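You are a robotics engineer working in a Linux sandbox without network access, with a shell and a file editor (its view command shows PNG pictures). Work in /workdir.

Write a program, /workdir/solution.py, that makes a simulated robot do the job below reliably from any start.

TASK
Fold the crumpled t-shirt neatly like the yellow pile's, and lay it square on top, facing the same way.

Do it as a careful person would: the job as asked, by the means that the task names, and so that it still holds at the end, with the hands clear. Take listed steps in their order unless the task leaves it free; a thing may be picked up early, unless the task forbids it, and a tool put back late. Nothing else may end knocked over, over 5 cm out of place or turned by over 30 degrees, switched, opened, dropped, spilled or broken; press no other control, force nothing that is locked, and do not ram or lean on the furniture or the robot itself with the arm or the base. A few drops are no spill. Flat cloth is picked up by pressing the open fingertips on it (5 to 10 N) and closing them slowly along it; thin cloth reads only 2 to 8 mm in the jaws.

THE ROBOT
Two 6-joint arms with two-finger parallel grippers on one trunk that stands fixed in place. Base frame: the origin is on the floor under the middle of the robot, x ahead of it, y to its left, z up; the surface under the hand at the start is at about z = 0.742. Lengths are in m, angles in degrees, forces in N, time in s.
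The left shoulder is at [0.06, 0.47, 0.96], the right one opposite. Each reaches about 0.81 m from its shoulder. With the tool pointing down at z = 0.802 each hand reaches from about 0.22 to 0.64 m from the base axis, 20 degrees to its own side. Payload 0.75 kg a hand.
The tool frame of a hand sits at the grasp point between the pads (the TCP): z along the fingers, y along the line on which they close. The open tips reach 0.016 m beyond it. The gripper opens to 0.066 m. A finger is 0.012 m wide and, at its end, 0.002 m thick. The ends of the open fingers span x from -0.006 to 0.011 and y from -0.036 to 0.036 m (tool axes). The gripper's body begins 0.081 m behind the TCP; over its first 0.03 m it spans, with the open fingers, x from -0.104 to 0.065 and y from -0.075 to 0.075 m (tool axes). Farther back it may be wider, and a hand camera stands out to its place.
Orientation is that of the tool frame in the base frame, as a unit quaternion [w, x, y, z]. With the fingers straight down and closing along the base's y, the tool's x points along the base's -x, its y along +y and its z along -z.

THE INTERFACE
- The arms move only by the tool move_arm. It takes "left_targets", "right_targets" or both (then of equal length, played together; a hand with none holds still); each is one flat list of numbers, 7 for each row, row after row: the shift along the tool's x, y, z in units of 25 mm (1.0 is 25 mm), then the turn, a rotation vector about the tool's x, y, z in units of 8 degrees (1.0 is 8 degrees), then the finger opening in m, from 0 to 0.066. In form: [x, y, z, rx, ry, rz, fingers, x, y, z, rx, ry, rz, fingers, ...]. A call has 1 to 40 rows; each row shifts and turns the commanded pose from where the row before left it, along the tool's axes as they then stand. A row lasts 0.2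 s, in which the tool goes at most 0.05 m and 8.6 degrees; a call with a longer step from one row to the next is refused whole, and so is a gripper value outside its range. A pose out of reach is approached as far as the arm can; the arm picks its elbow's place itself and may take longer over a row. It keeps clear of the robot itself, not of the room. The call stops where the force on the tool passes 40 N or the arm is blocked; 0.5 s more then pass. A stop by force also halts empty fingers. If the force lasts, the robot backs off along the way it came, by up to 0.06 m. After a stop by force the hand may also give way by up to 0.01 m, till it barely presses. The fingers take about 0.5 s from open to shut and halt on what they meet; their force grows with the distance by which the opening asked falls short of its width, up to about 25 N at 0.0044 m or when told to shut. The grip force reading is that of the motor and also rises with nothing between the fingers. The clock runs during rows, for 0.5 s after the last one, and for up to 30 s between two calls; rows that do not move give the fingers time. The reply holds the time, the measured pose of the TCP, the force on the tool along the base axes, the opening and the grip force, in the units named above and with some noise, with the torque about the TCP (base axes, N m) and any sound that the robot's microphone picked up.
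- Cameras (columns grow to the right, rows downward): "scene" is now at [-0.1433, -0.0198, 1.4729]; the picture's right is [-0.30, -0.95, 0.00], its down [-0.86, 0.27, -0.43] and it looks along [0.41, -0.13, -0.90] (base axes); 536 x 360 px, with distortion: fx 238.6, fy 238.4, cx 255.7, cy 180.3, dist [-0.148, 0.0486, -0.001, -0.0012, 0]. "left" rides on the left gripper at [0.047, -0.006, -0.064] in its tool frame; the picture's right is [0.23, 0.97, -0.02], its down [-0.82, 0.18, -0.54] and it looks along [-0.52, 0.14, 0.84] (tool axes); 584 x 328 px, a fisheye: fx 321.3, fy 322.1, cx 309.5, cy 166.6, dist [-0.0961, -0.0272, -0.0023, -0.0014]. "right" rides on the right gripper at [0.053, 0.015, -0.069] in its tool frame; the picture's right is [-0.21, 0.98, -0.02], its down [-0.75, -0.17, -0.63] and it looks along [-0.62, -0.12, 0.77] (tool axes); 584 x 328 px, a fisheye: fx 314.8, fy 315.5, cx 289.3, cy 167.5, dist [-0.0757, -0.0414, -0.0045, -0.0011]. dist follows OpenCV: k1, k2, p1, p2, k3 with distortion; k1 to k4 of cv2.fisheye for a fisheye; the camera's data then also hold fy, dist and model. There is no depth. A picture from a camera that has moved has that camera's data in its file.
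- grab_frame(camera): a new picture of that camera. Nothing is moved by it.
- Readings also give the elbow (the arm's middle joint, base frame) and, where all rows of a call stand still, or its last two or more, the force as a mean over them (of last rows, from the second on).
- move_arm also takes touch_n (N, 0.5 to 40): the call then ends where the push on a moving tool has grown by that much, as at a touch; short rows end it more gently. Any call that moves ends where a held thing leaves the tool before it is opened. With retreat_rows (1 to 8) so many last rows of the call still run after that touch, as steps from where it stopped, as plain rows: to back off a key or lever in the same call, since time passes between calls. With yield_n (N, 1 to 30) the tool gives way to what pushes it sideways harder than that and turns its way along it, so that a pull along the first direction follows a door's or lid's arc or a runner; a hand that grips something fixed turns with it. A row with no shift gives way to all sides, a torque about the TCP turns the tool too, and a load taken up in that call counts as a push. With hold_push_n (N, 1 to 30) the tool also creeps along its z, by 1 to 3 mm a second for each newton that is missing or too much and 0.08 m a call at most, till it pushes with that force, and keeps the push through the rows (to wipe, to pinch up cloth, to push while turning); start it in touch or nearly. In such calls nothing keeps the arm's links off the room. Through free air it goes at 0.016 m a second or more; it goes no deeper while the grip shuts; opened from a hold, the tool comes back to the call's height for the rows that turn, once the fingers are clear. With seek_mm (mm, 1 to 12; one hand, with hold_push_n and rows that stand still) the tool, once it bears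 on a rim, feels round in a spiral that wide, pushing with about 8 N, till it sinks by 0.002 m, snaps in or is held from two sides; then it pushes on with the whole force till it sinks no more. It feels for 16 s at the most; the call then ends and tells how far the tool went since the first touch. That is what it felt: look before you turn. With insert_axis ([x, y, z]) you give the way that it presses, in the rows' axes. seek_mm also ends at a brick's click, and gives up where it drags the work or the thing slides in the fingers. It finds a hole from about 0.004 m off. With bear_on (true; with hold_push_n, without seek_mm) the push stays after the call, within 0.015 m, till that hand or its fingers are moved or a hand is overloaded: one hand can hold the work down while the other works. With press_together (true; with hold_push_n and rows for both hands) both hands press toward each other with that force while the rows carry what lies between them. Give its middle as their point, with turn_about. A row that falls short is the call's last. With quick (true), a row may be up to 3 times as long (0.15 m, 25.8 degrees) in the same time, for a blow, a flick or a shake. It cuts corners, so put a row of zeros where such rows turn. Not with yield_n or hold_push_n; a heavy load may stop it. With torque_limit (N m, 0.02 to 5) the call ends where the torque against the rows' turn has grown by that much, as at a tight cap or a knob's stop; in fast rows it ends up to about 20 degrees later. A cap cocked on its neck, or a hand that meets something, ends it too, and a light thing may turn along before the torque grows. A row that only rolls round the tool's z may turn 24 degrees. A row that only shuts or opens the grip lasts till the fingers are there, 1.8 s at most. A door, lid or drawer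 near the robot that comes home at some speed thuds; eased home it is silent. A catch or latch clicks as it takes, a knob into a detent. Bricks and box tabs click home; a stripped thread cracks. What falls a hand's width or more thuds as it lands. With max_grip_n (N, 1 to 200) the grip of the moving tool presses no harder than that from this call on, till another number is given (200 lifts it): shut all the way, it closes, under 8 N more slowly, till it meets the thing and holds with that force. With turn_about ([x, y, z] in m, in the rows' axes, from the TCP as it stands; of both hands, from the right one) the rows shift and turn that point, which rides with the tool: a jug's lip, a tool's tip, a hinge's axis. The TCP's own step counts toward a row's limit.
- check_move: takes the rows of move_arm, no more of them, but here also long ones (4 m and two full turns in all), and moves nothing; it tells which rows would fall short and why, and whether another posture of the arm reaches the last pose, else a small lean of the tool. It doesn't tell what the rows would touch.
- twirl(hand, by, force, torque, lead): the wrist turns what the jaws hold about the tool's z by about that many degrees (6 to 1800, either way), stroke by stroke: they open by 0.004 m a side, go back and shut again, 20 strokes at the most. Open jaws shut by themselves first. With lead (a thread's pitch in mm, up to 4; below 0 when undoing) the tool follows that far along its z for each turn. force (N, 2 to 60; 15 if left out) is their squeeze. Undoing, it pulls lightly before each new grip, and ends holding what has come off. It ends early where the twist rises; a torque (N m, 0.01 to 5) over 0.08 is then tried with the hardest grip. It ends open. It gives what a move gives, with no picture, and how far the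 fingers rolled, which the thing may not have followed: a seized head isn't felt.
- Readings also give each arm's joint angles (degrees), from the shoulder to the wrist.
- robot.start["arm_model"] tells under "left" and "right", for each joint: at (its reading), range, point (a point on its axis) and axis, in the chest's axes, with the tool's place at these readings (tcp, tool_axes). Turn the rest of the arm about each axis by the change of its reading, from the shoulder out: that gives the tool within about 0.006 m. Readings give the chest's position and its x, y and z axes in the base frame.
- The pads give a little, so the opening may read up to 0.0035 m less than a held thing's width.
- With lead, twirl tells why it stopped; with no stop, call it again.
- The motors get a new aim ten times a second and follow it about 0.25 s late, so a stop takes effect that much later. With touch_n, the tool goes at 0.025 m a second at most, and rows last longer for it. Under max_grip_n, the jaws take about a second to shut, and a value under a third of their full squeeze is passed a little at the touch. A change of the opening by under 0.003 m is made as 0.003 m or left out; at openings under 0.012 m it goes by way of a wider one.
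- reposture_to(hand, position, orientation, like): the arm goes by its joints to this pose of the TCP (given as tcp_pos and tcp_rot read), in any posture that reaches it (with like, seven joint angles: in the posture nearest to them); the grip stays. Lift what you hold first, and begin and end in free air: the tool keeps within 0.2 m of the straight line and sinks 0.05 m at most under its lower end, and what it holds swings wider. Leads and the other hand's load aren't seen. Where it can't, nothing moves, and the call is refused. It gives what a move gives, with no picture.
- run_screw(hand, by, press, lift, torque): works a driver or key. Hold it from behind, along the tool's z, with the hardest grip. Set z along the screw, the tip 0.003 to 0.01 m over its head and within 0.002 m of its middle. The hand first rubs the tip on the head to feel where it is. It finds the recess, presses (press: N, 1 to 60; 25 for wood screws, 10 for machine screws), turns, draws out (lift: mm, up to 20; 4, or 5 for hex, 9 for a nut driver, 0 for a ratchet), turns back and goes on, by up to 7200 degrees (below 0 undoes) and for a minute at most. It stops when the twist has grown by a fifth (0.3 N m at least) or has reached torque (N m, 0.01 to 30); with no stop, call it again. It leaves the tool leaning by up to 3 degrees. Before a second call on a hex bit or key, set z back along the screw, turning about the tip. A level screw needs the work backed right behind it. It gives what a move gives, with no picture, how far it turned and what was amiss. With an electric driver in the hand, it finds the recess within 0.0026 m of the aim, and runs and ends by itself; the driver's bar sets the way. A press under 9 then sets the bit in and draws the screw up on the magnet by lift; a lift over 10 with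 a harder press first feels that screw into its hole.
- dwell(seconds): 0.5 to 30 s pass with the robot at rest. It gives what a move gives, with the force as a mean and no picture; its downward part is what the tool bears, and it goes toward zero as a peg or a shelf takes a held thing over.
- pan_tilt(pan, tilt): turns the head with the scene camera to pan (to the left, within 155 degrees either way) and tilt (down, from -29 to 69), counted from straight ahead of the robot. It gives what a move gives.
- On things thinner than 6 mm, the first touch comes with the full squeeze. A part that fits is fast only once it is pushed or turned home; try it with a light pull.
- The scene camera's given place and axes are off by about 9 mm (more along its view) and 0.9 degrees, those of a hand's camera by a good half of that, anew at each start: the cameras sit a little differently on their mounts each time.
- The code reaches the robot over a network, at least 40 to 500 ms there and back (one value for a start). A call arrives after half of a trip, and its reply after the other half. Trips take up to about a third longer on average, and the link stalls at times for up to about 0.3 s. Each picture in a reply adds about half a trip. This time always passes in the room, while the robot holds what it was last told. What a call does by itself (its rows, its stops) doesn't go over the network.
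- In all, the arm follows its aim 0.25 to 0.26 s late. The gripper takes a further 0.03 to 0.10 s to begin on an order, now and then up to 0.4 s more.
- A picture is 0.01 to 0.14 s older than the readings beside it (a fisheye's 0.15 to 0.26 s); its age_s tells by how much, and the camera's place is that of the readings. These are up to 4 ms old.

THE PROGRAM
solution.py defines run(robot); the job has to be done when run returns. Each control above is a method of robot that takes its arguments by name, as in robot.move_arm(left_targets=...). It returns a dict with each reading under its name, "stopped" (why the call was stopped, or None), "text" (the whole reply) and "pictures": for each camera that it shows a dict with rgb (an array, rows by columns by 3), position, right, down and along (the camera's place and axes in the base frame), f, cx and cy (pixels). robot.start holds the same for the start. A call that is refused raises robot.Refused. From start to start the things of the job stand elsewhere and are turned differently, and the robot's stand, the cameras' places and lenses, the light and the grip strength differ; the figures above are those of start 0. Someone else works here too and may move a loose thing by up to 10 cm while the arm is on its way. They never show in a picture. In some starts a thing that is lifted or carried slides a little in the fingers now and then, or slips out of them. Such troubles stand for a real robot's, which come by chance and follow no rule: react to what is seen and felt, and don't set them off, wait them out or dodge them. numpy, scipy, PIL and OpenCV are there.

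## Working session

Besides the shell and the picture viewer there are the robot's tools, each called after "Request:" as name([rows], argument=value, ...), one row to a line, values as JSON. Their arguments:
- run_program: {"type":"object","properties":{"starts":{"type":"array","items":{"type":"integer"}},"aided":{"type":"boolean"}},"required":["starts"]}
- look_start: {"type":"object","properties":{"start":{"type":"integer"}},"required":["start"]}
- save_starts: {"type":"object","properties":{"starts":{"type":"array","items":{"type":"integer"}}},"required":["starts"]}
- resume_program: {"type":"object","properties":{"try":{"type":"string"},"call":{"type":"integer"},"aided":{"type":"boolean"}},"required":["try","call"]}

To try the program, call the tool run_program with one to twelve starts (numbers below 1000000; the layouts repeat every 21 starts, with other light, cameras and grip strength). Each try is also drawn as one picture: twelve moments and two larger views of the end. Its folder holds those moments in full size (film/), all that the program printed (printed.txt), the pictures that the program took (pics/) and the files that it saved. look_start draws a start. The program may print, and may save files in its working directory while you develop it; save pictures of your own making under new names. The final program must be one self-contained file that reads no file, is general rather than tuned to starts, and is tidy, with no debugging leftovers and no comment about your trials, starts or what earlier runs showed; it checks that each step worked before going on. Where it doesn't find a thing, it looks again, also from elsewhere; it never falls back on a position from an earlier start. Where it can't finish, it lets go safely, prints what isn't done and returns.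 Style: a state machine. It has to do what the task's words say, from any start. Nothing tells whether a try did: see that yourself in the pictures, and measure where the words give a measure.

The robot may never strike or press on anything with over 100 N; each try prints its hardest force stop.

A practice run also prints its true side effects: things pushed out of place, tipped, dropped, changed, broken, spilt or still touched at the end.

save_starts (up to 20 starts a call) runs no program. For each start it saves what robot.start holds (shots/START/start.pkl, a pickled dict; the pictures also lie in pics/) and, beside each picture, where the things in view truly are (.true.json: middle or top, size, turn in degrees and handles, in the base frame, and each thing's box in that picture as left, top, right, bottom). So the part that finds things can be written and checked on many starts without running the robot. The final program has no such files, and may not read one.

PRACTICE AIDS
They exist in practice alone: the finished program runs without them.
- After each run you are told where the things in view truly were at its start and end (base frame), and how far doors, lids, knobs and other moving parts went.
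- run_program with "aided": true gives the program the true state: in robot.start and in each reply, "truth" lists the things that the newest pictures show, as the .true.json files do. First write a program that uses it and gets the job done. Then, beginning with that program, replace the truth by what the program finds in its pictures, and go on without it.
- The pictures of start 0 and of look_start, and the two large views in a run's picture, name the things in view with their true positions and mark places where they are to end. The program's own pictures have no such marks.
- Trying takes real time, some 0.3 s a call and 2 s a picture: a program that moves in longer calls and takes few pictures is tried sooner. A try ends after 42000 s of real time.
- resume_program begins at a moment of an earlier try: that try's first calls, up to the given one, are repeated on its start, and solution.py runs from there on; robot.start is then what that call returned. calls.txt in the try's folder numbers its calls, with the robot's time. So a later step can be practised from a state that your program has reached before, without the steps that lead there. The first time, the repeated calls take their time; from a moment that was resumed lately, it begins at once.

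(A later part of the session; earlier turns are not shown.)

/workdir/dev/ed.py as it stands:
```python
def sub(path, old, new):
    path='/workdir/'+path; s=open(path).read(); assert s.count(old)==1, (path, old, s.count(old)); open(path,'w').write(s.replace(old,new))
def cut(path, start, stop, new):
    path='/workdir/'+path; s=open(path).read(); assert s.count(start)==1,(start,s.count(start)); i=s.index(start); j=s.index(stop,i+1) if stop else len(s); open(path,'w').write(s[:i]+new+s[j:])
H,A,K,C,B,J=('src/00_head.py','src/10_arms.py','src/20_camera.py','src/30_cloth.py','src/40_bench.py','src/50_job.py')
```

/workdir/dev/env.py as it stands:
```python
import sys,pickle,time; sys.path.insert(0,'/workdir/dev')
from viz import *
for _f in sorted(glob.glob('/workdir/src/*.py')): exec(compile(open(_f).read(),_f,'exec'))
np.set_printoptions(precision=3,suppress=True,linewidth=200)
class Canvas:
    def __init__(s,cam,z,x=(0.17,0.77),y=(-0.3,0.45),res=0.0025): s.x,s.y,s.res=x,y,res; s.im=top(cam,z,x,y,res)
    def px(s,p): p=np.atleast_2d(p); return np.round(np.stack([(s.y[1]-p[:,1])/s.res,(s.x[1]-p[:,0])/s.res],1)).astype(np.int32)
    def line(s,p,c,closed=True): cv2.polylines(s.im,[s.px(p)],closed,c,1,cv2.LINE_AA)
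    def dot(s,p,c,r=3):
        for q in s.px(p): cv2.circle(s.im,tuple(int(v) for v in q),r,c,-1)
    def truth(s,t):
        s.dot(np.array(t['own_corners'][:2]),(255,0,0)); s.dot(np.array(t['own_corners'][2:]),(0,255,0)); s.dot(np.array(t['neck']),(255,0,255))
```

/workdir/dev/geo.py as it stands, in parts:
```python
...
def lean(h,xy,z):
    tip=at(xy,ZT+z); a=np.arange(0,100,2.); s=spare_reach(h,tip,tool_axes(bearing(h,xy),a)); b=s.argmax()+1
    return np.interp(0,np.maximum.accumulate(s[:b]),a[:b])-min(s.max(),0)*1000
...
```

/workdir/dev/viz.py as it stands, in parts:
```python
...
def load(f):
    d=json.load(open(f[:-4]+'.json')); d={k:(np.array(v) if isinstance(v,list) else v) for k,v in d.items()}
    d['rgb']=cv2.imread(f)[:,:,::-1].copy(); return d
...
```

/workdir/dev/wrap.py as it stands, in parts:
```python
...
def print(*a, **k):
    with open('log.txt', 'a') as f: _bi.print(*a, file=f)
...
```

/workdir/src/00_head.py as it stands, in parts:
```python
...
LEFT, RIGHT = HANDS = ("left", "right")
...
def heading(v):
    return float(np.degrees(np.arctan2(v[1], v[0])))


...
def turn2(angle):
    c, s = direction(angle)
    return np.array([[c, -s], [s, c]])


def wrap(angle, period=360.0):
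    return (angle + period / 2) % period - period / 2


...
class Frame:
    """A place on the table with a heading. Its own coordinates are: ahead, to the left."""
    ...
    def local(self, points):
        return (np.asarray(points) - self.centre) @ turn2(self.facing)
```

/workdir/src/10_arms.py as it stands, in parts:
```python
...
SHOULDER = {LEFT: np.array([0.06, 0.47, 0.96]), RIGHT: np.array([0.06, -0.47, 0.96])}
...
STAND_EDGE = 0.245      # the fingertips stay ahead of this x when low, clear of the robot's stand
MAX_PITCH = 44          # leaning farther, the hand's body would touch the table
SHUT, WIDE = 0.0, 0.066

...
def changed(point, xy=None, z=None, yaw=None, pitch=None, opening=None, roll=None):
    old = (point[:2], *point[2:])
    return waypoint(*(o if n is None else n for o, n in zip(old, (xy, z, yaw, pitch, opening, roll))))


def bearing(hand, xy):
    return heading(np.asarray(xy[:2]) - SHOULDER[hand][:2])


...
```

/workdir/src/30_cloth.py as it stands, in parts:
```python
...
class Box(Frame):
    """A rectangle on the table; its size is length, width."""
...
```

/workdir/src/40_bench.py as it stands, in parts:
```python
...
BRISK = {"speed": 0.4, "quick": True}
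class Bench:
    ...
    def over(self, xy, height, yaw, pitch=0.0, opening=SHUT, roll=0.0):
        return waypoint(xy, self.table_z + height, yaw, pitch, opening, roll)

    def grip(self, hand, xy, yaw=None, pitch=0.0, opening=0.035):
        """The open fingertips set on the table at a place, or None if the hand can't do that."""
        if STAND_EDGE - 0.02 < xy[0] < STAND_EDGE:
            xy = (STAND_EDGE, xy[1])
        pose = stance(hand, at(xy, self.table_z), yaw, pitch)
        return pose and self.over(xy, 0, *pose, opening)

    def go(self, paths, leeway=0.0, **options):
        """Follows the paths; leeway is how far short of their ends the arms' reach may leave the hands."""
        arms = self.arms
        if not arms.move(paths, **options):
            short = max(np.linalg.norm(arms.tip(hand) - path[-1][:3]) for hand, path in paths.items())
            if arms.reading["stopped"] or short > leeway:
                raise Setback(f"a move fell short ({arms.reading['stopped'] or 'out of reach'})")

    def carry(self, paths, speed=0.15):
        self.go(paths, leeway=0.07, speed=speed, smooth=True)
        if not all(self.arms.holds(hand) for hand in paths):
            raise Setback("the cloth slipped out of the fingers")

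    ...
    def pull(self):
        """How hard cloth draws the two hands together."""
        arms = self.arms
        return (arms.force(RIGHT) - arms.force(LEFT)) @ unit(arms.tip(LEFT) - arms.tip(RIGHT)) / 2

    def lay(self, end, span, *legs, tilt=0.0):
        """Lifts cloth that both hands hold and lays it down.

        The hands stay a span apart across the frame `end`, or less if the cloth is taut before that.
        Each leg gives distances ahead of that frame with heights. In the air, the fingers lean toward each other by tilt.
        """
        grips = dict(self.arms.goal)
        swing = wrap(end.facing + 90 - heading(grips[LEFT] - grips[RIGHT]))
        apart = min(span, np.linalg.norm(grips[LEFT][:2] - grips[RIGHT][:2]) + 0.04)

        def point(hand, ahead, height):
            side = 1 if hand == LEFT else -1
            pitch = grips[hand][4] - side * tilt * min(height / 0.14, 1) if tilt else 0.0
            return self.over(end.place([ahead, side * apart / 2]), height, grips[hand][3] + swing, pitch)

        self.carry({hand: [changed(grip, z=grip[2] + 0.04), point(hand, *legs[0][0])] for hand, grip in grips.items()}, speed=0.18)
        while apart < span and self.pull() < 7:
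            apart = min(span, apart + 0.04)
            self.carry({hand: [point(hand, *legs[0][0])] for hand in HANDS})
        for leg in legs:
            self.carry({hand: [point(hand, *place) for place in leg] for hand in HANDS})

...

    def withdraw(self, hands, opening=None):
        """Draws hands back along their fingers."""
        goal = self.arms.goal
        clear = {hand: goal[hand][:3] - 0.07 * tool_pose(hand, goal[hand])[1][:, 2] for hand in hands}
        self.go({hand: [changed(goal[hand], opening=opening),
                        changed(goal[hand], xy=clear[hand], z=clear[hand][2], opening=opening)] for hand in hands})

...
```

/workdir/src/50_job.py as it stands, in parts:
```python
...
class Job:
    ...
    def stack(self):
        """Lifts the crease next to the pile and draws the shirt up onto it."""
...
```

```bash
cd /workdir && which gcc cc clang tcc; grep -n "ZIGZAG =" -A1 old/v030/50_job.py; grep -A14 "STATE fold_sides" runs/032_start11/log.txt | head -3 | cut -c1-200; sed -n '/STATE fold_sides/,/STATE assess/p' runs/032_start11/log.txt | grep "l goal" | cut -c1-120; ls runs/032_start11; grep -n "ZIGZAG =" -A1 runs/032_start11/*.py
python3 - <<'EOF'
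import pickle,numpy as np
for s,i in ((0,9),(1,11),(3,9),(4,9),(5,9),(7,9),(8,9),(11,9),(12,9),(13,9),(19,9)):
    ev=pickle.load(open(f'/workdir/runs/033_start{s}/ev.pkl','rb'))
    for k in (i-4,i):
        e=ev[k]
        for t in e['truth']:
            if 'own_corners' in t and t.get('lies_open') is not None:
                c=np.array(t['own_corners']); n=np.array(t['neck'])
                if k<i: print(s,'len',np.round(np.linalg.norm(n[:2]-c[:2,:2].mean(0)),3),end=' ')
                else:
                    a=np.radians(-48); R=np.array([[np.cos(a),-np.sin(a)],[np.sin(a),np.cos(a)]])
                    print(np.round((c[:,:2]-[.51,.02])@R,3).tolist(),np.round((n[:2]-[.51,.02])@R,3),round(t['top_z']-e['zt'],3), np.round(np.sort(((np.array(t['corners'])[:,:2]-[.51,.02])@R)[:,0]),3))
print(t.keys(), [ {k:v for k,v in t.items()} for t in e['truth']])
EOF
```

```text
5:ZIGZAG = ([(0.075, 0.35), (0.055, 0.31), (-0.075, 0.205), (-0.195, 0.15), (-0.29, 0.135)],
6-          [(-0.225, 0.125), (-0.145, 0.085), (-0.075, 0.045), (0.0, 0.022)])
STATE fold_sides call 52 wall 1082
  pinch {'left': array([ 0.514,  0.016,  0.749, -7.707, 24.   ,  0.035,  0.   ]), 'right': array([ 0.354, -0.05 ,  0.749, 22.293, 14.   ,  0.035,  0.   ])} () {}
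  #53 t=102.8 w=1084 rows=8 {'quick': True} 
       l goal [ 0.514  0.016  0.849 -7.707 24.   ] err [-4.  2. -9.] F [-3.7, 3.6, -0.2] w 0.035 0.0 J [50, 53, 0, 47, -
       l goal [ 0.514  0.016  0.779 -7.707 24.   ] err [-3.  1. -3.] F [0.0, 0.2, 0.4] w 0.035 0.1 J [50, 58, 0, 50, -19
       l goal [ 0.516  0.017  0.755 -7.707 24.   ] err [-4.  0. -1.] F [0.5, -0.5, 2.3] w 0.0347 0.1 J [50, 60, 0, 50, -
       l goal [ 0.516  0.017  0.755 -7.707 24.   ] err [-2. -4. -3.] F [-2.8, 0.8, 6.8] w 0.0025 3.3 J [50, 61, 0, 49, -
       l goal [ 0.576 -0.03   1.099  6.037  0.   ] err [  0.  -4. -32.] F [1.4, -3.1, 0.0] w 0.0022 3.5 J [44, 42, 0, 38
       l goal [0.367 0.269 0.884 6.037 0.   ] err [-3. -1. -7.] F [1.2, -2.5, -0.7] w 0.0022 3.2 J [33, 10, 0, 111, 0, 6
       l goal [0.533 0.031 0.771 6.037 0.   ] err [-1.  4. -6.] F [-1.0, 0.9, 1.4] w 0.0022 3.5 J [42, 61, 0, 44, 0, 60,
       l goal [0.519 0.045 0.838 6.037 0.   ] err [ -4.   6. -28.] F [1.5, 0.5, -1.6] w 0.0302 0.1 J [42, 59, 0, 39, 0, 
calls.txt
ev.pkl
film
film.png
log.txt
pics
printed.txt
solution.py
862:ZIGZAG = ([(0.075, 0.35), (0.055, 0.31), (-0.075, 0.205), (-0.195, 0.15), (-0.29, 0.135)],
863-          [(-0.225, 0.125), (-0.145, 0.085), (-0.075, 0.045), (0.0, 0.022)])
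0 len 0.347 [[-0.123, 0.154], [-0.018, 0.095], [-0.09, 0.007], [-0.096, 0.025]] [-0.07   0.105] 0.034 [-0.177 -0.156  0.018  0.018]
1 len 0.337 [[-0.131, 0.128], [-0.038, 0.118], [-0.103, -0.015], [-0.08, 0.001]] [-0.078  0.085] 0.048 [-0.178 -0.17   0.012  0.015]
3 len 0.347 [[-0.145, 0.144], [0.001, 0.057], [-0.09, 0.011], [-0.096, 0.025]] [-0.063  0.101] 0.041 [-0.174 -0.169  0.011  0.023]
4 len 0.352 [[-0.165, 0.114], [0.007, 0.114], [-0.095, -0.023], [-0.143, -0.022]] [-0.076  0.078] 0.039 [-0.216 -0.196  0.014  0.017]
5 len 0.329 [[-0.088, 0.14], [-0.002, 0.105], [-0.088, -0.001], [-0.036, 0.015]] [-0.061  0.092] 0.041 [-0.161 -0.148  0.011  0.018]
7 len 0.345 [[-0.144, 0.092], [0.009, 0.109], [-0.09, -0.035], [-0.145, -0.025]] [-0.076  0.077] 0.044 [-0.211 -0.203  0.013  0.022]
8 len 0.346 [[-0.072, 0.088], [-0.066, 0.106], [-0.093, -0.036], [-0.044, -0.037]] [-0.097  0.072] 0.038 [-0.163 -0.152 -0.018  0.015]
11 len 0.35 [[-0.169, 0.117], [-0.004, 0.079], [-0.082, -0.023], [-0.152, 0.013]] [-0.062  0.087] 0.038 [-0.211 -0.194  0.007  0.013]
12 len 0.345 [[-0.105, 0.118], [0.022, 0.124], [-0.091, -0.01], [-0.069, 0.001]] [-0.072  0.082] 0.036 [-0.178 -0.168  0.015  0.034]
13 len 0.334 [[-0.108, 0.135], [-0.045, 0.088], [-0.086, 0.012], [-0.101, -0.031]] [-0.079  0.09 ] 0.044 [-0.194 -0.173  0.005  0.005]
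19 len 0.345 [[-0.141, 0.129], [-0.029, 0.108], [-0.086, -0.007], [-0.114, -0.019]] [-0.083  0.088] 0.034 [-0.192 -0.173 -0.004  0.023]
dict_keys(['name', 'centre', 'size', 'yaw', 'tilt', 'foot_top_z']) [{'name': 'yellow souvenir t-shirt', 'centre': [0.454, 0.078, 0.753], 'corners': [[0.321, 0.083, 0.755], [0.454, -0.061, 0.753], [0.604, 0.11, 0.745], [0.477, 0.249, 0.745]], 'top_z': 0.777, 'own_corners': [[0.511, 0.211, 0.748], [0.571, 0.114, 0.745], [0.447, 0.079, 0.75], [0.419, 0.092, 0.744]], 'lies_open': 0.34, 'neck': [0.52, 0.141, 0.749]}, {'name': 'folded yellow t-shirt', 'centre': [0.304, -0.479, 0.774], 'size': [0.189, 0.229, 0.021], 'yaw': -103.0, 'tilt': 0, 'foot_top_z': [0.764, 0.785]}, {'name': 'folded yellow t-shirt', 'centre': [0.314, -0.483, 0.753], 'size': [0.189, 0.229, 0.021], 'yaw': -106.0, 'tilt': 0, 'foot_top_z': [0.741, 0.765]}]which: no gcc in (/usr/local/sbin:/usr/local/bin:/usr/sbin:/usr/bin:/sbin:/bin)
which: no cc in (/usr/local/sbin:/usr/local/bin:/usr/sbin:/usr/bin:/sbin:/bin)
which: no clang in (/usr/local/sbin:/usr/local/bin:/usr/sbin:/usr/bin:/sbin:/bin)
which: no tcc in (/usr/local/sbin:/usr/local/bin:/usr/sbin:/usr/bin:/sbin:/bin)
```

```bash
cd /workdir && cat > dev/el.py <<'EOF'
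# 2D heavy elastica laid on a step; vectorised over cases
import numpy as np, cv2
def sim(cases, N=30, speed=0.15, shots=None):
    # case: dict(path=[legs], L, Lb, mu, edge (left edge 'ahead' or None), sleeve length)
    K=len(cases); L=np.array([c['L'] for c in cases]); ds=(L/(N-1))[:,None]
    s=np.arange(N)[None]*ds
    body=np.array([c.get('body',0.22) for c in cases])[:,None]
    w=np.where(s<=body,1.0,0.3); g=9.81
    EI=w*g*np.array([c['Lb'] for c in cases])[:,None]**3; m=w*ds
    mu=np.array([c['mu'] for c in cases])[:,None]; edge=np.array([c.get('edge',-9) for c in cases])[:,None]
    dt=2.5e-4; T=7.0; n=int(T/dt); t=np.arange(n)*dt; H=np.zeros((n,K,2)); 
    for k,c in enumerate(cases):
        ts=[0,0.1]; ps=[c['path'][0][0]]*2
        for leg in c['path']:
            for p in leg: ts.append(ts[-1]+np.linalg.norm(np.subtract(p,ps[-1]))/speed+1e-6); ps.append(p)
            ts.append(ts[-1]+0.5); ps.append(ps[-1])
        ps=np.array(ps); H[:,k]=np.stack([np.interp(t,ts,ps[:,0]),np.interp(t,ts,ps[:,1])],1)
    z=(H[0,:,0]+1j*H[0,:,1])[:,None]-1j*s; v=np.zeros_like(z); anchor=z.real.copy(); Hc=H[...,0]+1j*H[...,1]
    ks=0.3*m.min(1,keepdims=True)/dt**2; kc=0.05*m/dt**2; out=[]
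    for i in range(n):
        e=np.diff(z,axis=1); l=np.abs(e); u=e/l; f=-1j*m*g-4*m*v
        T_=ks*(l-ds)*u+ks*dt*0.3*(np.diff(v,axis=1)*u.conj()).real*u; f[:,:-1]+=T_; f[:,1:]-=T_
        M=EI[:,1:-1]*np.angle(u[:,1:]*u[:,:-1].conj())/ds
        a=-M*1j*u[:,:-1]/ds; b=-M*1j*u[:,1:]/ds; f[:,:-2]+=a; f[:,2:]+=b; f[:,1:-1]-=a+b
        # signed distance to step (rounded) and floor
        dx=edge+0.008-z.real; dy=z.imag+0.008; q=-np.maximum(dx,0)+1j*np.maximum(dy,1e-9); d=np.abs(q)-0.008; nrm=q/np.abs(q)
        fl=z.imag+0.042; nrm=np.where(fl<d,1j,nrm); d=np.minimum(d,fl)-0.003
        fn=np.maximum(-kc*d-kc*dt*4*(v*nrm.conj()).real,0)*(d<0); tan=-1j*nrm
        v=v+dt*(f+fn*nrm)/m; vt=(v*tan.conj()).real; v=v-tan*np.clip(vt,-mu*fn*dt/m,mu*fn*dt/m)
        z=z+dt*v; z[:,0]=Hc[i]; v[:,0]=0
        if i%1400==0 or i==n-1: out.append(z.copy())
    return np.array(out)
def draw(out,cases,cols,fn='/workdir/m1.png'):
    ims=[]
    for k,c in enumerate(cases):
        im=np.full((260,420,3),255,np.uint8); px=lambda z:np.stack([(z.real+0.34)*1000,(0.21-z.imag)*1000],-1).astype(np.int32)
        e=c.get('edge',-9); cv2.polylines(im,[px(np.array([-1-0.042j,e-0.042j,e+0j,e+0.189 if e>-1 else 1+0j]))],False,(0,0,0),1)
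        for j,z in enumerate(out[:,k]): cv2.polylines(im,[px(z)],False,(200,200-8*j,10*j),1,cv2.LINE_AA)
        cv2.polylines(im,[px(out[-1,k])],False,(0,0,255),2,cv2.LINE_AA)
        cv2.putText(im,f"{c.get('name','')} L{c['L']} Lb{c['Lb']} mu{c['mu']} -> {out[-1,k].real.min():.3f} tip {out[-1,k,-1].real:.3f}",(3,14),0,0.42,(0,0,0)); ims.append(im)
    while len(ims)%cols: ims.append(ims[0]*0)
    cv2.imwrite(fn,np.vstack([np.hstack(ims[i:i+cols]) for i in range(0,len(ims),cols)]))
if __name__=='__main__':
    P={'old':([(0.075,0.35),(0.055,0.31),(-0.075,0.205),(-0.195,0.15),(-0.29,0.135)],[(-0.225,0.125),(-0.145,0.085),(-0.075,0.045),(0,0.022)]),
       '310':([(-0.02,0.35),(-0.04,0.31),(-0.14,0.225),(-0.23,0.18),(-0.31,0.165)],[(-0.235,0.145),(-0.15,0.10),(-0.075,0.055),(0,0.028)]),
       '335':([(-0.02,0.35),(-0.04,0.31),(-0.14,0.225),(-0.23,0.18),(-0.335,0.165)],[(-0.235,0.145),(-0.15,0.10),(-0.075,0.055),(0,0.028)]),
       '275':([(-0.02,0.35),(-0.04,0.31),(-0.14,0.225),(-0.23,0.18),(-0.275,0.165)],[(-0.235,0.145),(-0.15,0.10),(-0.075,0.055),(0,0.028)]),
       'low':([(0,0.35),(-0.02,0.30),(-0.10,0.21),(-0.18,0.14),(-0.27,0.10)],[(-0.22,0.135),(-0.15,0.12),(-0.075,0.075),(0,0.028)])}
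    cases=[dict(name=k,path=[[(a,h-0.008) for a,h in leg] for leg in p],L=L,Lb=0.02,mu=0.7,**e) for k,p in P.items() for e in ({},{'edge':-0.17}) for L in (0.28,0.22)]
    draw(sim(cases),cases,4)
EOF
time python3 dev/el.py
```

```text
real	0m4.927s
user	0m4.881s
sys	0m0.073s
```

View /workdir/m1.png

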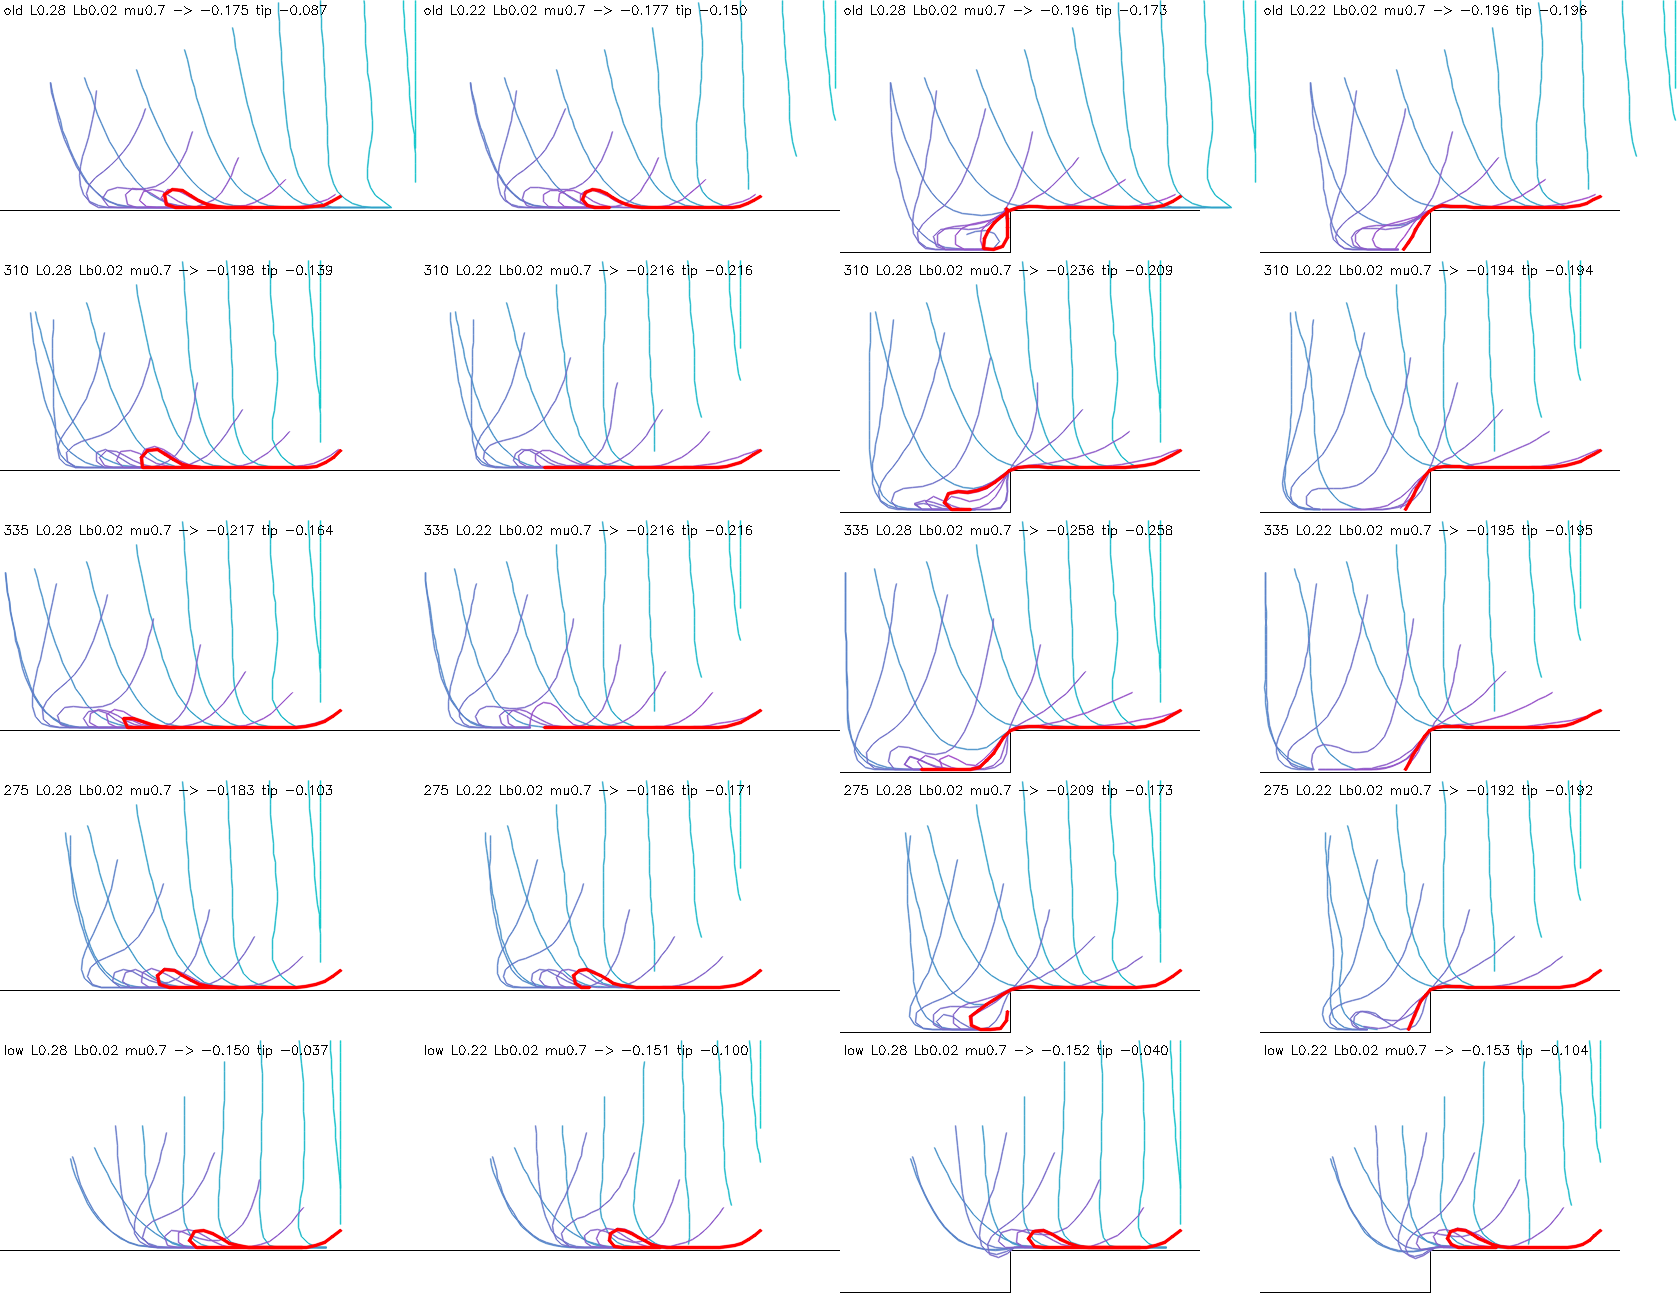

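```bash
cd /workdir && for s in 0 1 4 5 11 12 2 3 7 8 13 19; do echo -n "$s: "; sed -n '/STATE fold_sides/,/STATE assess/p' runs/033_start$s/log.txt | grep " goal" | sed -n '7,8p;13,14p' | sed 's/.*err \(\[[^]]*\]\).* w \([0-9.]*\) \([0-9.]*\).*/\1 \2 \3/' | tr '\n' '|'; echo; done
grep -B12 "came up empty" runs/033_start1/log.txt runs/033_start2/log.txt | cut -c22-200
cat > dev/el2.py <<'EOF'
import sys; sys.path.insert(0,'/workdir/dev')
from el import *
P={'old':([(0.075,0.35),(0.055,0.31),(-0.075,0.205),(-0.195,0.15),(-0.29,0.135)],[(-0.225,0.125),(-0.145,0.085),(-0.075,0.045),(0,0.022)]),
   '310':([(-0.02,0.35),(-0.04,0.31),(-0.14,0.225),(-0.23,0.18),(-0.31,0.165)],[(-0.235,0.145),(-0.15,0.10),(-0.075,0.055),(0,0.028)]),
   '335':([(-0.02,0.35),(-0.04,0.31),(-0.14,0.225),(-0.23,0.18),(-0.335,0.165)],[(-0.235,0.145),(-0.15,0.10),(-0.075,0.055),(0,0.028)])}
sh=lambda p,d:[[(a,h-d) for a,h in leg] for leg in p]
cases=[dict(name=k,path=sh(p,0.01),L=0.28,Lb=Lb,mu=mu) for Lb in (0.018,0.026) for mu in (0.7,1.0,1.5) for k,p in P.items()]
o=sim(cases); print('flat',np.round(o[-1].real.min(1).reshape(-1,3),3),np.round(o[-1,:,-1].real.reshape(-1,3),3))
back=[(-0.16,0.135),(-0.11,0.085),(-0.05,0.036),(0,0.028)]
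Q={'a':([(0.04,0.35),(0.02,0.30),(-0.08,0.225),(-0.20,0.17)],back),
   'b':([(0.04,0.35),(0.02,0.30),(-0.08,0.225),(-0.225,0.17)],back),
   'c':([(0.04,0.35),(0.02,0.30),(-0.08,0.225),(-0.225,0.15)],back),
   'd':([(0.04,0.35),(0.02,0.30),(-0.08,0.225),(-0.25,0.15)],back),
   'e':([(0.04,0.35),(0.02,0.30),(-0.08,0.225),(-0.19,0.185),(-0.215,0.155)],back)}
V=[(L,b,mu,d) for L,b in ((0.28,0.22),(0.225,0.225)) for mu in (0.5,1.0,1.5) for d in (0.0,0.02)]
cases=[dict(name=k,path=sh(p,d),L=L,body=b,Lb=0.022,mu=mu,edge=-0.172) for k,p in Q.items() for L,b,mu,d in V]
o=sim(cases); np.set_printoptions(linewidth=200); print(np.round(o[-1].real.min(1).reshape(len(Q),-1),3)); print(np.round(o[-1,:,-1].real.reshape(len(Q),-1),3))
EOF
python3 dev/el2.py
```

```text
0: [-5. -0. -3.] 0.0062 19.9|[-4.  2. -2.] 0.0056 16.9|[-3. -0. -5.] 0.006 19.5|[ 3. -1. -5.] 0.0052 16.0|
1: [-1. -1. -4.] 0.0056 21.3|[-0. -2.  2.] 0.0056 21.7|[-4. -1. -6.] 0.0053 20.9|[ -3.  -2. -16.] 0.0053 21.4|
4: [-1.  1. -7.] 0.0038 30.0|[ 5. -3. -2.] 0.0061 14.0|[-1.  0. -7.] 0.0037 29.8|[-3.  0. -7.] 0.005 30.0|
5: [-5. -5.  0.] 0.0049 18.8|[2. 1. 3.] 0.0042 10.9|[-5. -2. -6.] 0.0043 30.2|[ -3.  -1. -10.] 0.004 10.4|
11: [-3. -0. -4.] 0.0067 19.0|[ 1.  2. -5.] 0.0059 14.5|[-2.  2. -4.] 0.0053 16.0|[-1. -1. -8.] 0.0053 24.3|
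12: [-1.  1. -7.] 0.0038 22.1|[-3.  0. -1.] 0.007 8.3|[-4.  2. -1.] 0.0038 22.3|[ -2.  -2. -11.] 0.0066 7.1|
2: [-1. -1. -7.] 0.0039 13.2|[ 2. -1. -2.] 0.0049 20.8|[-4.  2. -7.] 0.0035 12.0|[-4. -1. -3.] 0.0042 32.6|
3: [-4. -2. -2.] 0.0058 25.2|[ 0.  3. -3.] 0.0024 32.3|[-3.  1. -6.] 0.0056 23.7|[-1. -2. -9.] 0.0022 32.0|
7: [-1. -2. -3.] 0.0046 9.5|[ 2.  1. -6.] 0.007 6.2|[-4. -1. -6.] 0.0042 7.7|[-2. -2. -6.] 0.0038 32.7|
8: [-2. -4. -5.] 0.0025 10.3|[-1. -0. -1.] 0.005 27.9|[-2.  4. -5.] 0.0025 10.0|[-4.  0. -2.] 0.0044 27.8|
13: [-2. -2.  2.] 0.0048 8.4|[ 2.  0. -4.] 0.0067 9.7|[-4.  2. -7.] 0.0041 6.6|[-3.  2. -5.] 0.0048 30.7|
19: [-5. -5. -3.] 0.0081 3.4|[-2.  2.  0.] 0.0039 33.6|[-3. -1. -6.] 0.0039 27.6|[ -1.  -1. -10.] 0.0036 33.0|
xt-  #35 t=54.1 w=552 rows=9 {'quick': True} 
xt-       l goal [  0.635   0.214   0.84  -46.715  16.   ] err [ -7.   0. -13.] F [-3.3, 2.4, -0.6] w 0.0344 0.0 J [22, 55, 0, 45, 7, 68, -26]
xt-       r goal [ 0.538 -0.031  0.84  38.285 20.   ] err [-6. -3. -9.] F [-4.3, -2.6, -0.5] w 0.035 0.0 J [43, 56, 0, 42, -2, 64, 5]
xt-  #36 t=55.1 w=553 rows=2  
xt-       l goal [  0.635   0.214   0.77  -46.715  16.   ] err [-4. -1. -6.] F [0.7, -0.6, -0.1] w 0.0344 0.1 J [22, 59, 0, 48, 8, 59, -27]
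xt-       r goal [ 0.538 -0.031  0.77  38.285 20.   ] err [-4. -1. -2.] F [0.2, 1.2, 1.1] w 0.035 0.1 J [43, 60, 0, 46, -2, 55, 5]
xt-  #37 t=56.2 w=566 rows=2  
xt-       l goal [  0.637   0.216   0.749 -46.715  16.   ] err [-5. -4. -3.] F [-4.3, 1.0, 5.9] w 0.0344 0.0 J [22, 61, 0, 48, 8, 57, -28]
xt-       r goal [ 0.54  -0.032  0.746 38.285 20.   ] err [-6. -1. -2.] F [-3.5, -3.5, 4.1] w 0.035 0.0 J [43, 63, 0, 46, -2, 52, 5]
xt-  #38 t=62.9 w=730 rows=6 {'hold_push_n': 6} 
xt-       l goal [  0.637   0.216   0.749 -46.715  16.   ] err [-1. -4. -4.] F [2.5, -1.2, 8.9] w 0.0 18.3 J [22, 62, 0, 47, 8, 57, -28]
xt-       r goal [ 0.54  -0.032  0.746 38.285 20.   ] err [-4.  2. -2.] F [-3.8, -3.4, 6.9] w 0.005 7.1 J [43, 63, 0, 46, -2, 52, 5]
xt:spread_by_hem: a pinch came up empty

xt-  #44 t=77.2 w=871 rows=8 {'quick': True} 
xt-       l goal [   0.515    0.205    0.84  -110.225    0.   ] err [-6.  5. -6.] F [-2.6, 2.0, -0.1] w 0.0348 0.1 J [29, 41, 0, 68, 0, 72, -80]
xt-       r goal [ 0.423 -0.044  0.84  69.775  0.   ] err [ -1.  -7. -10.] F [-2.3, -2.5, 0.0] w 0.0351 0.1 J [49, 50, 0, 53, 0, 80, -20]
xt-  #45 t=78.3 w=872 rows=2  
xt-       l goal [   0.515    0.205    0.77  -110.225    0.   ] err [-2.  2. -4.] F [-0.5, -0.1, 1.3] w 0.0348 0.0 J [29, 48, 0, 69, 0, 64, -81]
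xt-       r goal [ 0.423 -0.044  0.77  69.775  0.   ] err [ 2. -3. -3.] F [0.6, -0.4, -0.3] w 0.0351 0.1 J [49, 55, 0, 54, 0, 72, -20]
xt-  #46 t=79.5 w=884 rows=2  
xt-       l goal [   0.515    0.205    0.747 -110.225    0.   ] err [-1.  2. -3.] F [-0.4, 0.0, 2.8] w 0.0348 0.0 J [29, 50, 0, 69, 0, 61, -81]
xt-       r goal [ 0.419 -0.043  0.746 69.775  0.   ] err [ 4. -6. -4.] F [-0.7, -0.8, 1.8] w 0.0351 0.0 J [49, 57, 0, 56, 0, 68, -20]
xt-  #47 t=82.0 w=948 rows=6 {'hold_push_n': 6} 
xt-       l goal [   0.515    0.205    0.747 -110.225    0.   ] err [ 0.  1. -5.] F [-1.8, 0.7, 7.6] w 0.0 25.8 J [29, 50, 0, 69, 0, 60, -81]
xt-       r goal [ 0.419 -0.043  0.746 69.775  0.   ] err [ 6. -4. -6.] F [0.4, -0.8, 6.0] w 0.002 32.7 J [50, 57, 0, 56, 0, 67, -20]
xt:fold_in_half: a pinch came up empty
flat [[-0.177 -0.198 -0.216]
 [-0.174 -0.196 -0.215]
 [-0.17  -0.195 -0.209]
 [-0.173 -0.196 -0.215]
 [-0.171 -0.192 -0.212]
 [-0.167 -0.189 -0.207]] [[-0.085 -0.137 -0.162]
 [-0.08  -0.131 -0.157]
 [-0.075 -0.125 -0.151]
 [-0.084 -0.135 -0.162]
 [-0.079 -0.13  -0.156]
 [-0.074 -0.124 -0.15 ]]
[[-0.15  -0.145 -0.146 -0.138 -0.143 -0.136 -0.152 -0.147 -0.149 -0.141 -0.147 -0.139]
 [-0.164 -0.157 -0.159 -0.152 -0.158 -0.148 -0.166 -0.158 -0.161 -0.154 -0.159 -0.15 ]
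 [-0.152 -0.147 -0.147 -0.141 -0.145 -0.138 -0.152 -0.148 -0.149 -0.143 -0.147 -0.14 ]
 [-0.166 -0.159 -0.159 -0.154 -0.158 -0.151 -0.168 -0.161 -0.162 -0.155 -0.159 -0.153]
 [-0.152 -0.145 -0.148 -0.139 -0.145 -0.137 -0.153 -0.148 -0.15  -0.142 -0.148 -0.139]]
[[-0.047 -0.023 -0.035 -0.012 -0.03  -0.006 -0.107 -0.084 -0.097 -0.073 -0.092 -0.068]
 [-0.072 -0.05  -0.062 -0.039 -0.056 -0.033 -0.131 -0.107 -0.121 -0.097 -0.116 -0.091]
 [-0.049 -0.028 -0.038 -0.018 -0.032 -0.013 -0.107 -0.085 -0.097 -0.076 -0.092 -0.071]
 [-0.076 -0.054 -0.064 -0.043 -0.058 -0.037 -0.134 -0.111 -0.121 -0.1   -0.116 -0.095]
 [-0.049 -0.025 -0.038 -0.015 -0.033 -0.009 -0.108 -0.086 -0.098 -0.074 -0.092 -0.069]]
```

```bash
cd /workdir && cat > /tmp/e.py <<'EOF'
import sys; sys.path.insert(0,'/workdir/dev')
from ed import *
sub(H,'''        return (np.asarray(points) - self.centre) @ turn2(self.facing)
''','''        return (np.asarray(points) - self.centre) @ turn2(self.facing)

    def within(self, other, distance, angle):
        return np.linalg.norm(self.centre - other.centre) < distance and abs(wrap(self.facing - other.facing)) < angle
''')
open('/workdir/src/35_push.py','w').write('''# ---------------------------------------------------------------- sliding the pile

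class Push:
    """A steady push by the right hand's two fingertips on one side of a box, which takes it to another frame."""

    def __init__(self, box, goal):
        self.box, self.end = box, Box(goal.centre, goal.facing, box.size)
        self.turn = wrap(goal.facing - box.facing)
        way = Frame(box.centre, box.facing + self.turn / 2).local(goal.centre)
        self.length, self.toward = np.linalg.norm(way), 90 * round(heading(way) / 90)
        drift = np.radians(heading(way) - self.toward)
        self.depth, breadth = np.roll(box.size, self.toward // 90) / 2
        # The table's friction has its line of action between the fingertips, so the box stays square to them.
        lever = box.size.prod() / 7 * np.radians(self.turn) / max(self.length, 1e-4)
        self.offset = -self.depth * np.tan(drift) - lever / np.cos(drift)
        self.strain = max(abs(drift) / np.radians(25), abs(self.offset) / (breadth - 0.06))

    def fingers(self, share, gap=0.0):
        """The fingertips' frame after a share of the way, a gap short of the box."""
        centre = self.box.centre + share * turn2((share - 1) * self.turn / 2) @ (self.end.centre - self.box.centre)
        frame = Frame(centre, self.box.facing + self.toward + share * self.turn)
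        return Frame(frame.place([-self.depth - gap, self.offset]), frame.facing)

    def cost(self):
        ends = np.array([self.fingers(0, 0.025).centre, self.fingers(1, 0.02).centre])
        reachable = ends[:, 0].min() > STAND_EDGE + 0.01 and np.linalg.norm(ends - SHOULDER[RIGHT][:2], axis=1).max() < 0.62
        return 1 + 2 * self.length + 1.5 * self.strain ** 4 + 100 * (not reachable)


def next_push(box, goal, leftmost):
    """The first of the one or two pushes that take a box to a goal most surely."""
    def cost(stop):
        first = Push(box, stop)
        return first.cost() + (0 if stop.within(goal, 0.005, 2) else Push(first.end, goal).cost())

    low, high = np.sort([box.centre, goal.centre], axis=0)
    low, high = low - [0, 0.06], np.minimum(high + 0.06, [1, max(high[1], leftmost)])
    turns = np.linspace(-1, 1, 5)
    stops = [Frame(goal.centre + (dx, dy), goal.facing + 1.9 * turn) for dx in (0, -0.003, 0.003) for dy in (0, -0.003, 0.003) for turn in turns]
    stops += [Frame((x, y), goal.facing + wrap(box.facing - goal.facing) * (0.5 + turn))
              for x in np.arange(low[0], high[0], 0.015) for y in np.arange(low[1], high[1], 0.025) for turn in turns]
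    return Push(box, goal if Push(box, goal).cost() < 2.5 else min(stops, key=cost))


''')
cut(B,'    def lay(self','    def withdraw','''    def lay(self, end, span, *legs, upright=True):
        """Lifts cloth that both hands hold and lays it down.

        The hands stay a span apart across the frame `end`, or less if the cloth is taut before that.
        Each leg gives distances ahead of that frame with heights. Unless upright, the fingers keep their lean.
        """
        grips = dict(self.arms.goal)
        swing = wrap(end.facing + 90 - heading(grips[LEFT] - grips[RIGHT]))
        apart = min(span, np.linalg.norm(grips[LEFT][:2] - grips[RIGHT][:2]) + 0.04)

        def point(hand, ahead, height):
            place = end.place([ahead, apart / 2 if hand == LEFT else -apart / 2])
            return self.over(place, height, grips[hand][3] + swing, 0.0 if upright else grips[hand][4])

        self.carry({hand: [changed(grip, z=grip[2] + 0.04), point(hand, *legs[0][0])] for hand, grip in grips.items()}, speed=0.18)
        while apart < span and self.pull() < 7:
            apart = min(span, apart + 0.04)
            self.carry({hand: [point(hand, *legs[0][0])] for hand in HANDS})
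        for leg in legs:
            self.carry({hand: [point(hand, *place) for place in leg] for hand in HANDS})

    def push_pile(self, push):
        """Slides the pile with the flanks of the right hand's open fingers."""
        middle = push.fingers(0.5)
        out = bearing(RIGHT, middle.centre)
        half_turns = round((out - middle.facing) / 180)

        def point(share, gap=0.0, height=0.008):
            fingers = push.fingers(share, gap)
            return self.over(fingers.centre, height, fingers.facing + 180 * half_turns, FINGER_TAPER * (-1) ** half_turns, WIDE)

        self.go({RIGHT: [point(0, 0.03, 0.15)]}, **BRISK)
        self.go({RIGHT: [point(0, 0.03)]})
        self.pile = push.end
        self.go({RIGHT: [point(share) for share in np.linspace(0, 1, 9)]}, speed=0.12, smooth=True)
        self.go({RIGHT: [point(1, 0.02), point(1, 0.025, 0.14)]})

''')
sub(A,'SHUT, WIDE =','FINGER_TAPER = 12       # leaning by this much, a finger\'s flank stands upright\nSHUT, WIDE =')
EOF
python3 /tmp/e.py && cat dev/build.sh && cat > dev/t12.py <<'EOF'
import sys,json; sys.path.insert(0,'/workdir/dev')
from env import *
P=json.load(open('dev/piles.json')); P['3']=[[0.535,-0.43],0]; P['7']=[[0.53,-0.38],10]
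WORK=Frame((0.372,-0.125),-15)
for k,(c,f) in P.items():
    out=k+': '
    for a,b in ((Frame(c,f),WORK),(WORK,Frame(c,f))):
        box=Box(a.centre,a.facing,(0.229,0.189))
        for _ in range(4):
            if box.within(b,0.01,3): break
            t=time.time(); p=next_push(box,b,-0.125); box=p.end
            out+=f'[{p.toward} {box.centre} {box.facing:.0f} s{p.strain:.2f} o{p.offset:.3f} c{p.cost():.1f}]'
        out+='  <>  '
    print(out,round(time.time()-t,2))
EOF
python3 dev/t12.py
```

```text
#!/bin/bash
# build.sh [experiment.py ...] : src + experiment + logging wrapper
cd /workdir; cat src/*.py "$@" dev/wrap.py > solution.py; python3 -m py_compile solution.py
0: [90 [ 0.372 -0.125] -15 s0.76 o0.041 c1.8]  <>  [-90 [ 0.323 -0.268] 7 s0.60 o0.009 c1.5]  <>   0.0
1: [180 [ 0.372 -0.286] 0 s0.16 o0.004 c1.3][90 [ 0.372 -0.125] -15 s0.30 o-0.002 c1.3]  <>  [-90 [ 0.402 -0.311] 0 s0.68 o-0.037 c1.7][0 [ 0.505 -0.301] -5 s0.32 o-0.011 c1.2]  <>   0.0
2: [90 [ 0.372 -0.125] -15 s0.69 o-0.025 c2.1]  <>  [-90 [ 0.445 -0.505] 2 s0.69 o-0.035 c2.1]  <>   0.0
4: [90 [ 0.372 -0.125] -15 s0.61 o-0.033 c1.6]  <>  [-90 [ 0.351 -0.306] -28 s0.60 o-0.017 c1.6]  <>   0.0
5: [90 [ 0.372 -0.125] -15 s0.47 o-0.015 c1.7]  <>  [-90 [ 0.386 -0.427] -3 s0.47 o-0.024 c1.7]  <>   0.0
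6: [90 [ 0.372 -0.125] -15 s0.30 o-0.014 c1.6]  <>  [-90 [ 0.321 -0.427] -19 s0.30 o-0.011 c1.6]  <>   0.0
8: [90 [ 0.372 -0.125] -15 s0.43 o0.018 c1.4]  <>  [-90 [ 0.421 -0.269] 36 s0.92 o-0.050 c2.4]  <>   0.08
9: [90 [ 0.372 -0.125] -15 s0.36 o0.000 c1.4]  <>  [-90 [ 0.392 -0.302] 10 s0.55 o-0.030 c1.5]  <>   0.0
10: [90 [ 0.372 -0.125] -15 s0.47 o-0.022 c1.8]  <>  [-90 [ 0.323 -0.483] -24 s0.47 o-0.017 c1.8]  <>   0.0
11: [90 [ 0.492 -0.179] -20 s0.20 o0.002 c1.3][180 [ 0.372 -0.125] -15 s0.27 o0.009 c1.3]  <>  [-90 [ 0.402 -0.354] 0 s0.60 o-0.033 c1.7][0 [ 0.47  -0.344] -5 s0.43 o-0.014 c1.2]  <>   0.0
12: [90 [ 0.372 -0.125] -15 s0.51 o-0.018 c1.9]  <>  [-90 [ 0.4   -0.508] -2 s0.51 o-0.025 c1.9]  <>   0.0
13: [90 [ 0.477 -0.168] -18 s0.20 o0.001 c1.2][180 [ 0.372 -0.125] -15 s0.28 o0.010 c1.2]  <>  [-90 [ 0.402 -0.243] -8 s1.02 o-0.052 c2.9][0 [ 0.463 -0.258] -10 s0.42 o0.014 c1.2]  <>   0.0
14: [90 [ 0.477 -0.166] -15 s0.50 o-0.021 c1.6][180 [ 0.372 -0.125] -15 s0.37 o0.013 c1.3]  <>  [-90 [ 0.402 -0.416] -15 s0.84 o-0.036 c2.3][0 [ 0.465 -0.431] -15 s0.09 o-0.003 c1.1]  <>   0.0
15: [90 [ 0.372 -0.125] -15 s0.93 o0.051 c2.5]  <>  [-90 [ 0.329 -0.289] 19 s0.67 o0.006 c1.6]  <>   0.0
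16: [90 [ 0.372 -0.125] -15 s0.35 o0.019 c1.4]  <>  [-90 [ 0.339 -0.306] 4 s0.19 o-0.003 c1.4]  <>   0.0
17: [90 [ 0.477 -0.161] -15 s0.31 o-0.009 c1.5][180 [ 0.372 -0.125] -15 s0.23 o0.008 c1.2]  <>  [-90 [ 0.402 -0.386] -7 s0.70 o-0.033 c1.9][0 [ 0.463 -0.401] -7 s0.40 o0.014 c1.2]  <>   0.0
18: [90 [ 0.372 -0.125] -15 s0.71 o-0.026 c1.9]  <>  [-90 [ 0.403 -0.37 ] -6 s0.71 o-0.034 c1.9]  <>   0.0
19: [90 [ 0.372 -0.125] -15 s0.13 o-0.005 c1.7]  <>  [-90 [ 0.304 -0.479] -13 s0.13 o-0.006 c1.7]  <>   0.0
3: [180 [ 0.387 -0.415] 8 s0.40 o0.014 c1.3][90 [ 0.372 -0.125] -15 s0.27 o-0.003 c1.6]  <>  [-90 [ 0.402 -0.44 ] 8 s0.42 o-0.023 c1.7][0 [ 0.535 -0.43 ] 0 s0.14 o0.005 c1.3]  <>   0.0
7: [90 [ 0.522 -0.215] -28 s0.46 o0.006 c1.4][180 [ 0.372 -0.125] -15 s0.39 o0.012 c1.4]  <>  [-90 [ 0.417 -0.415] 22 s0.41 o-0.022 c1.6][0 [ 0.53 -0.38] 10 s0.27 o0.009 c1.2]  <>   0.0
```

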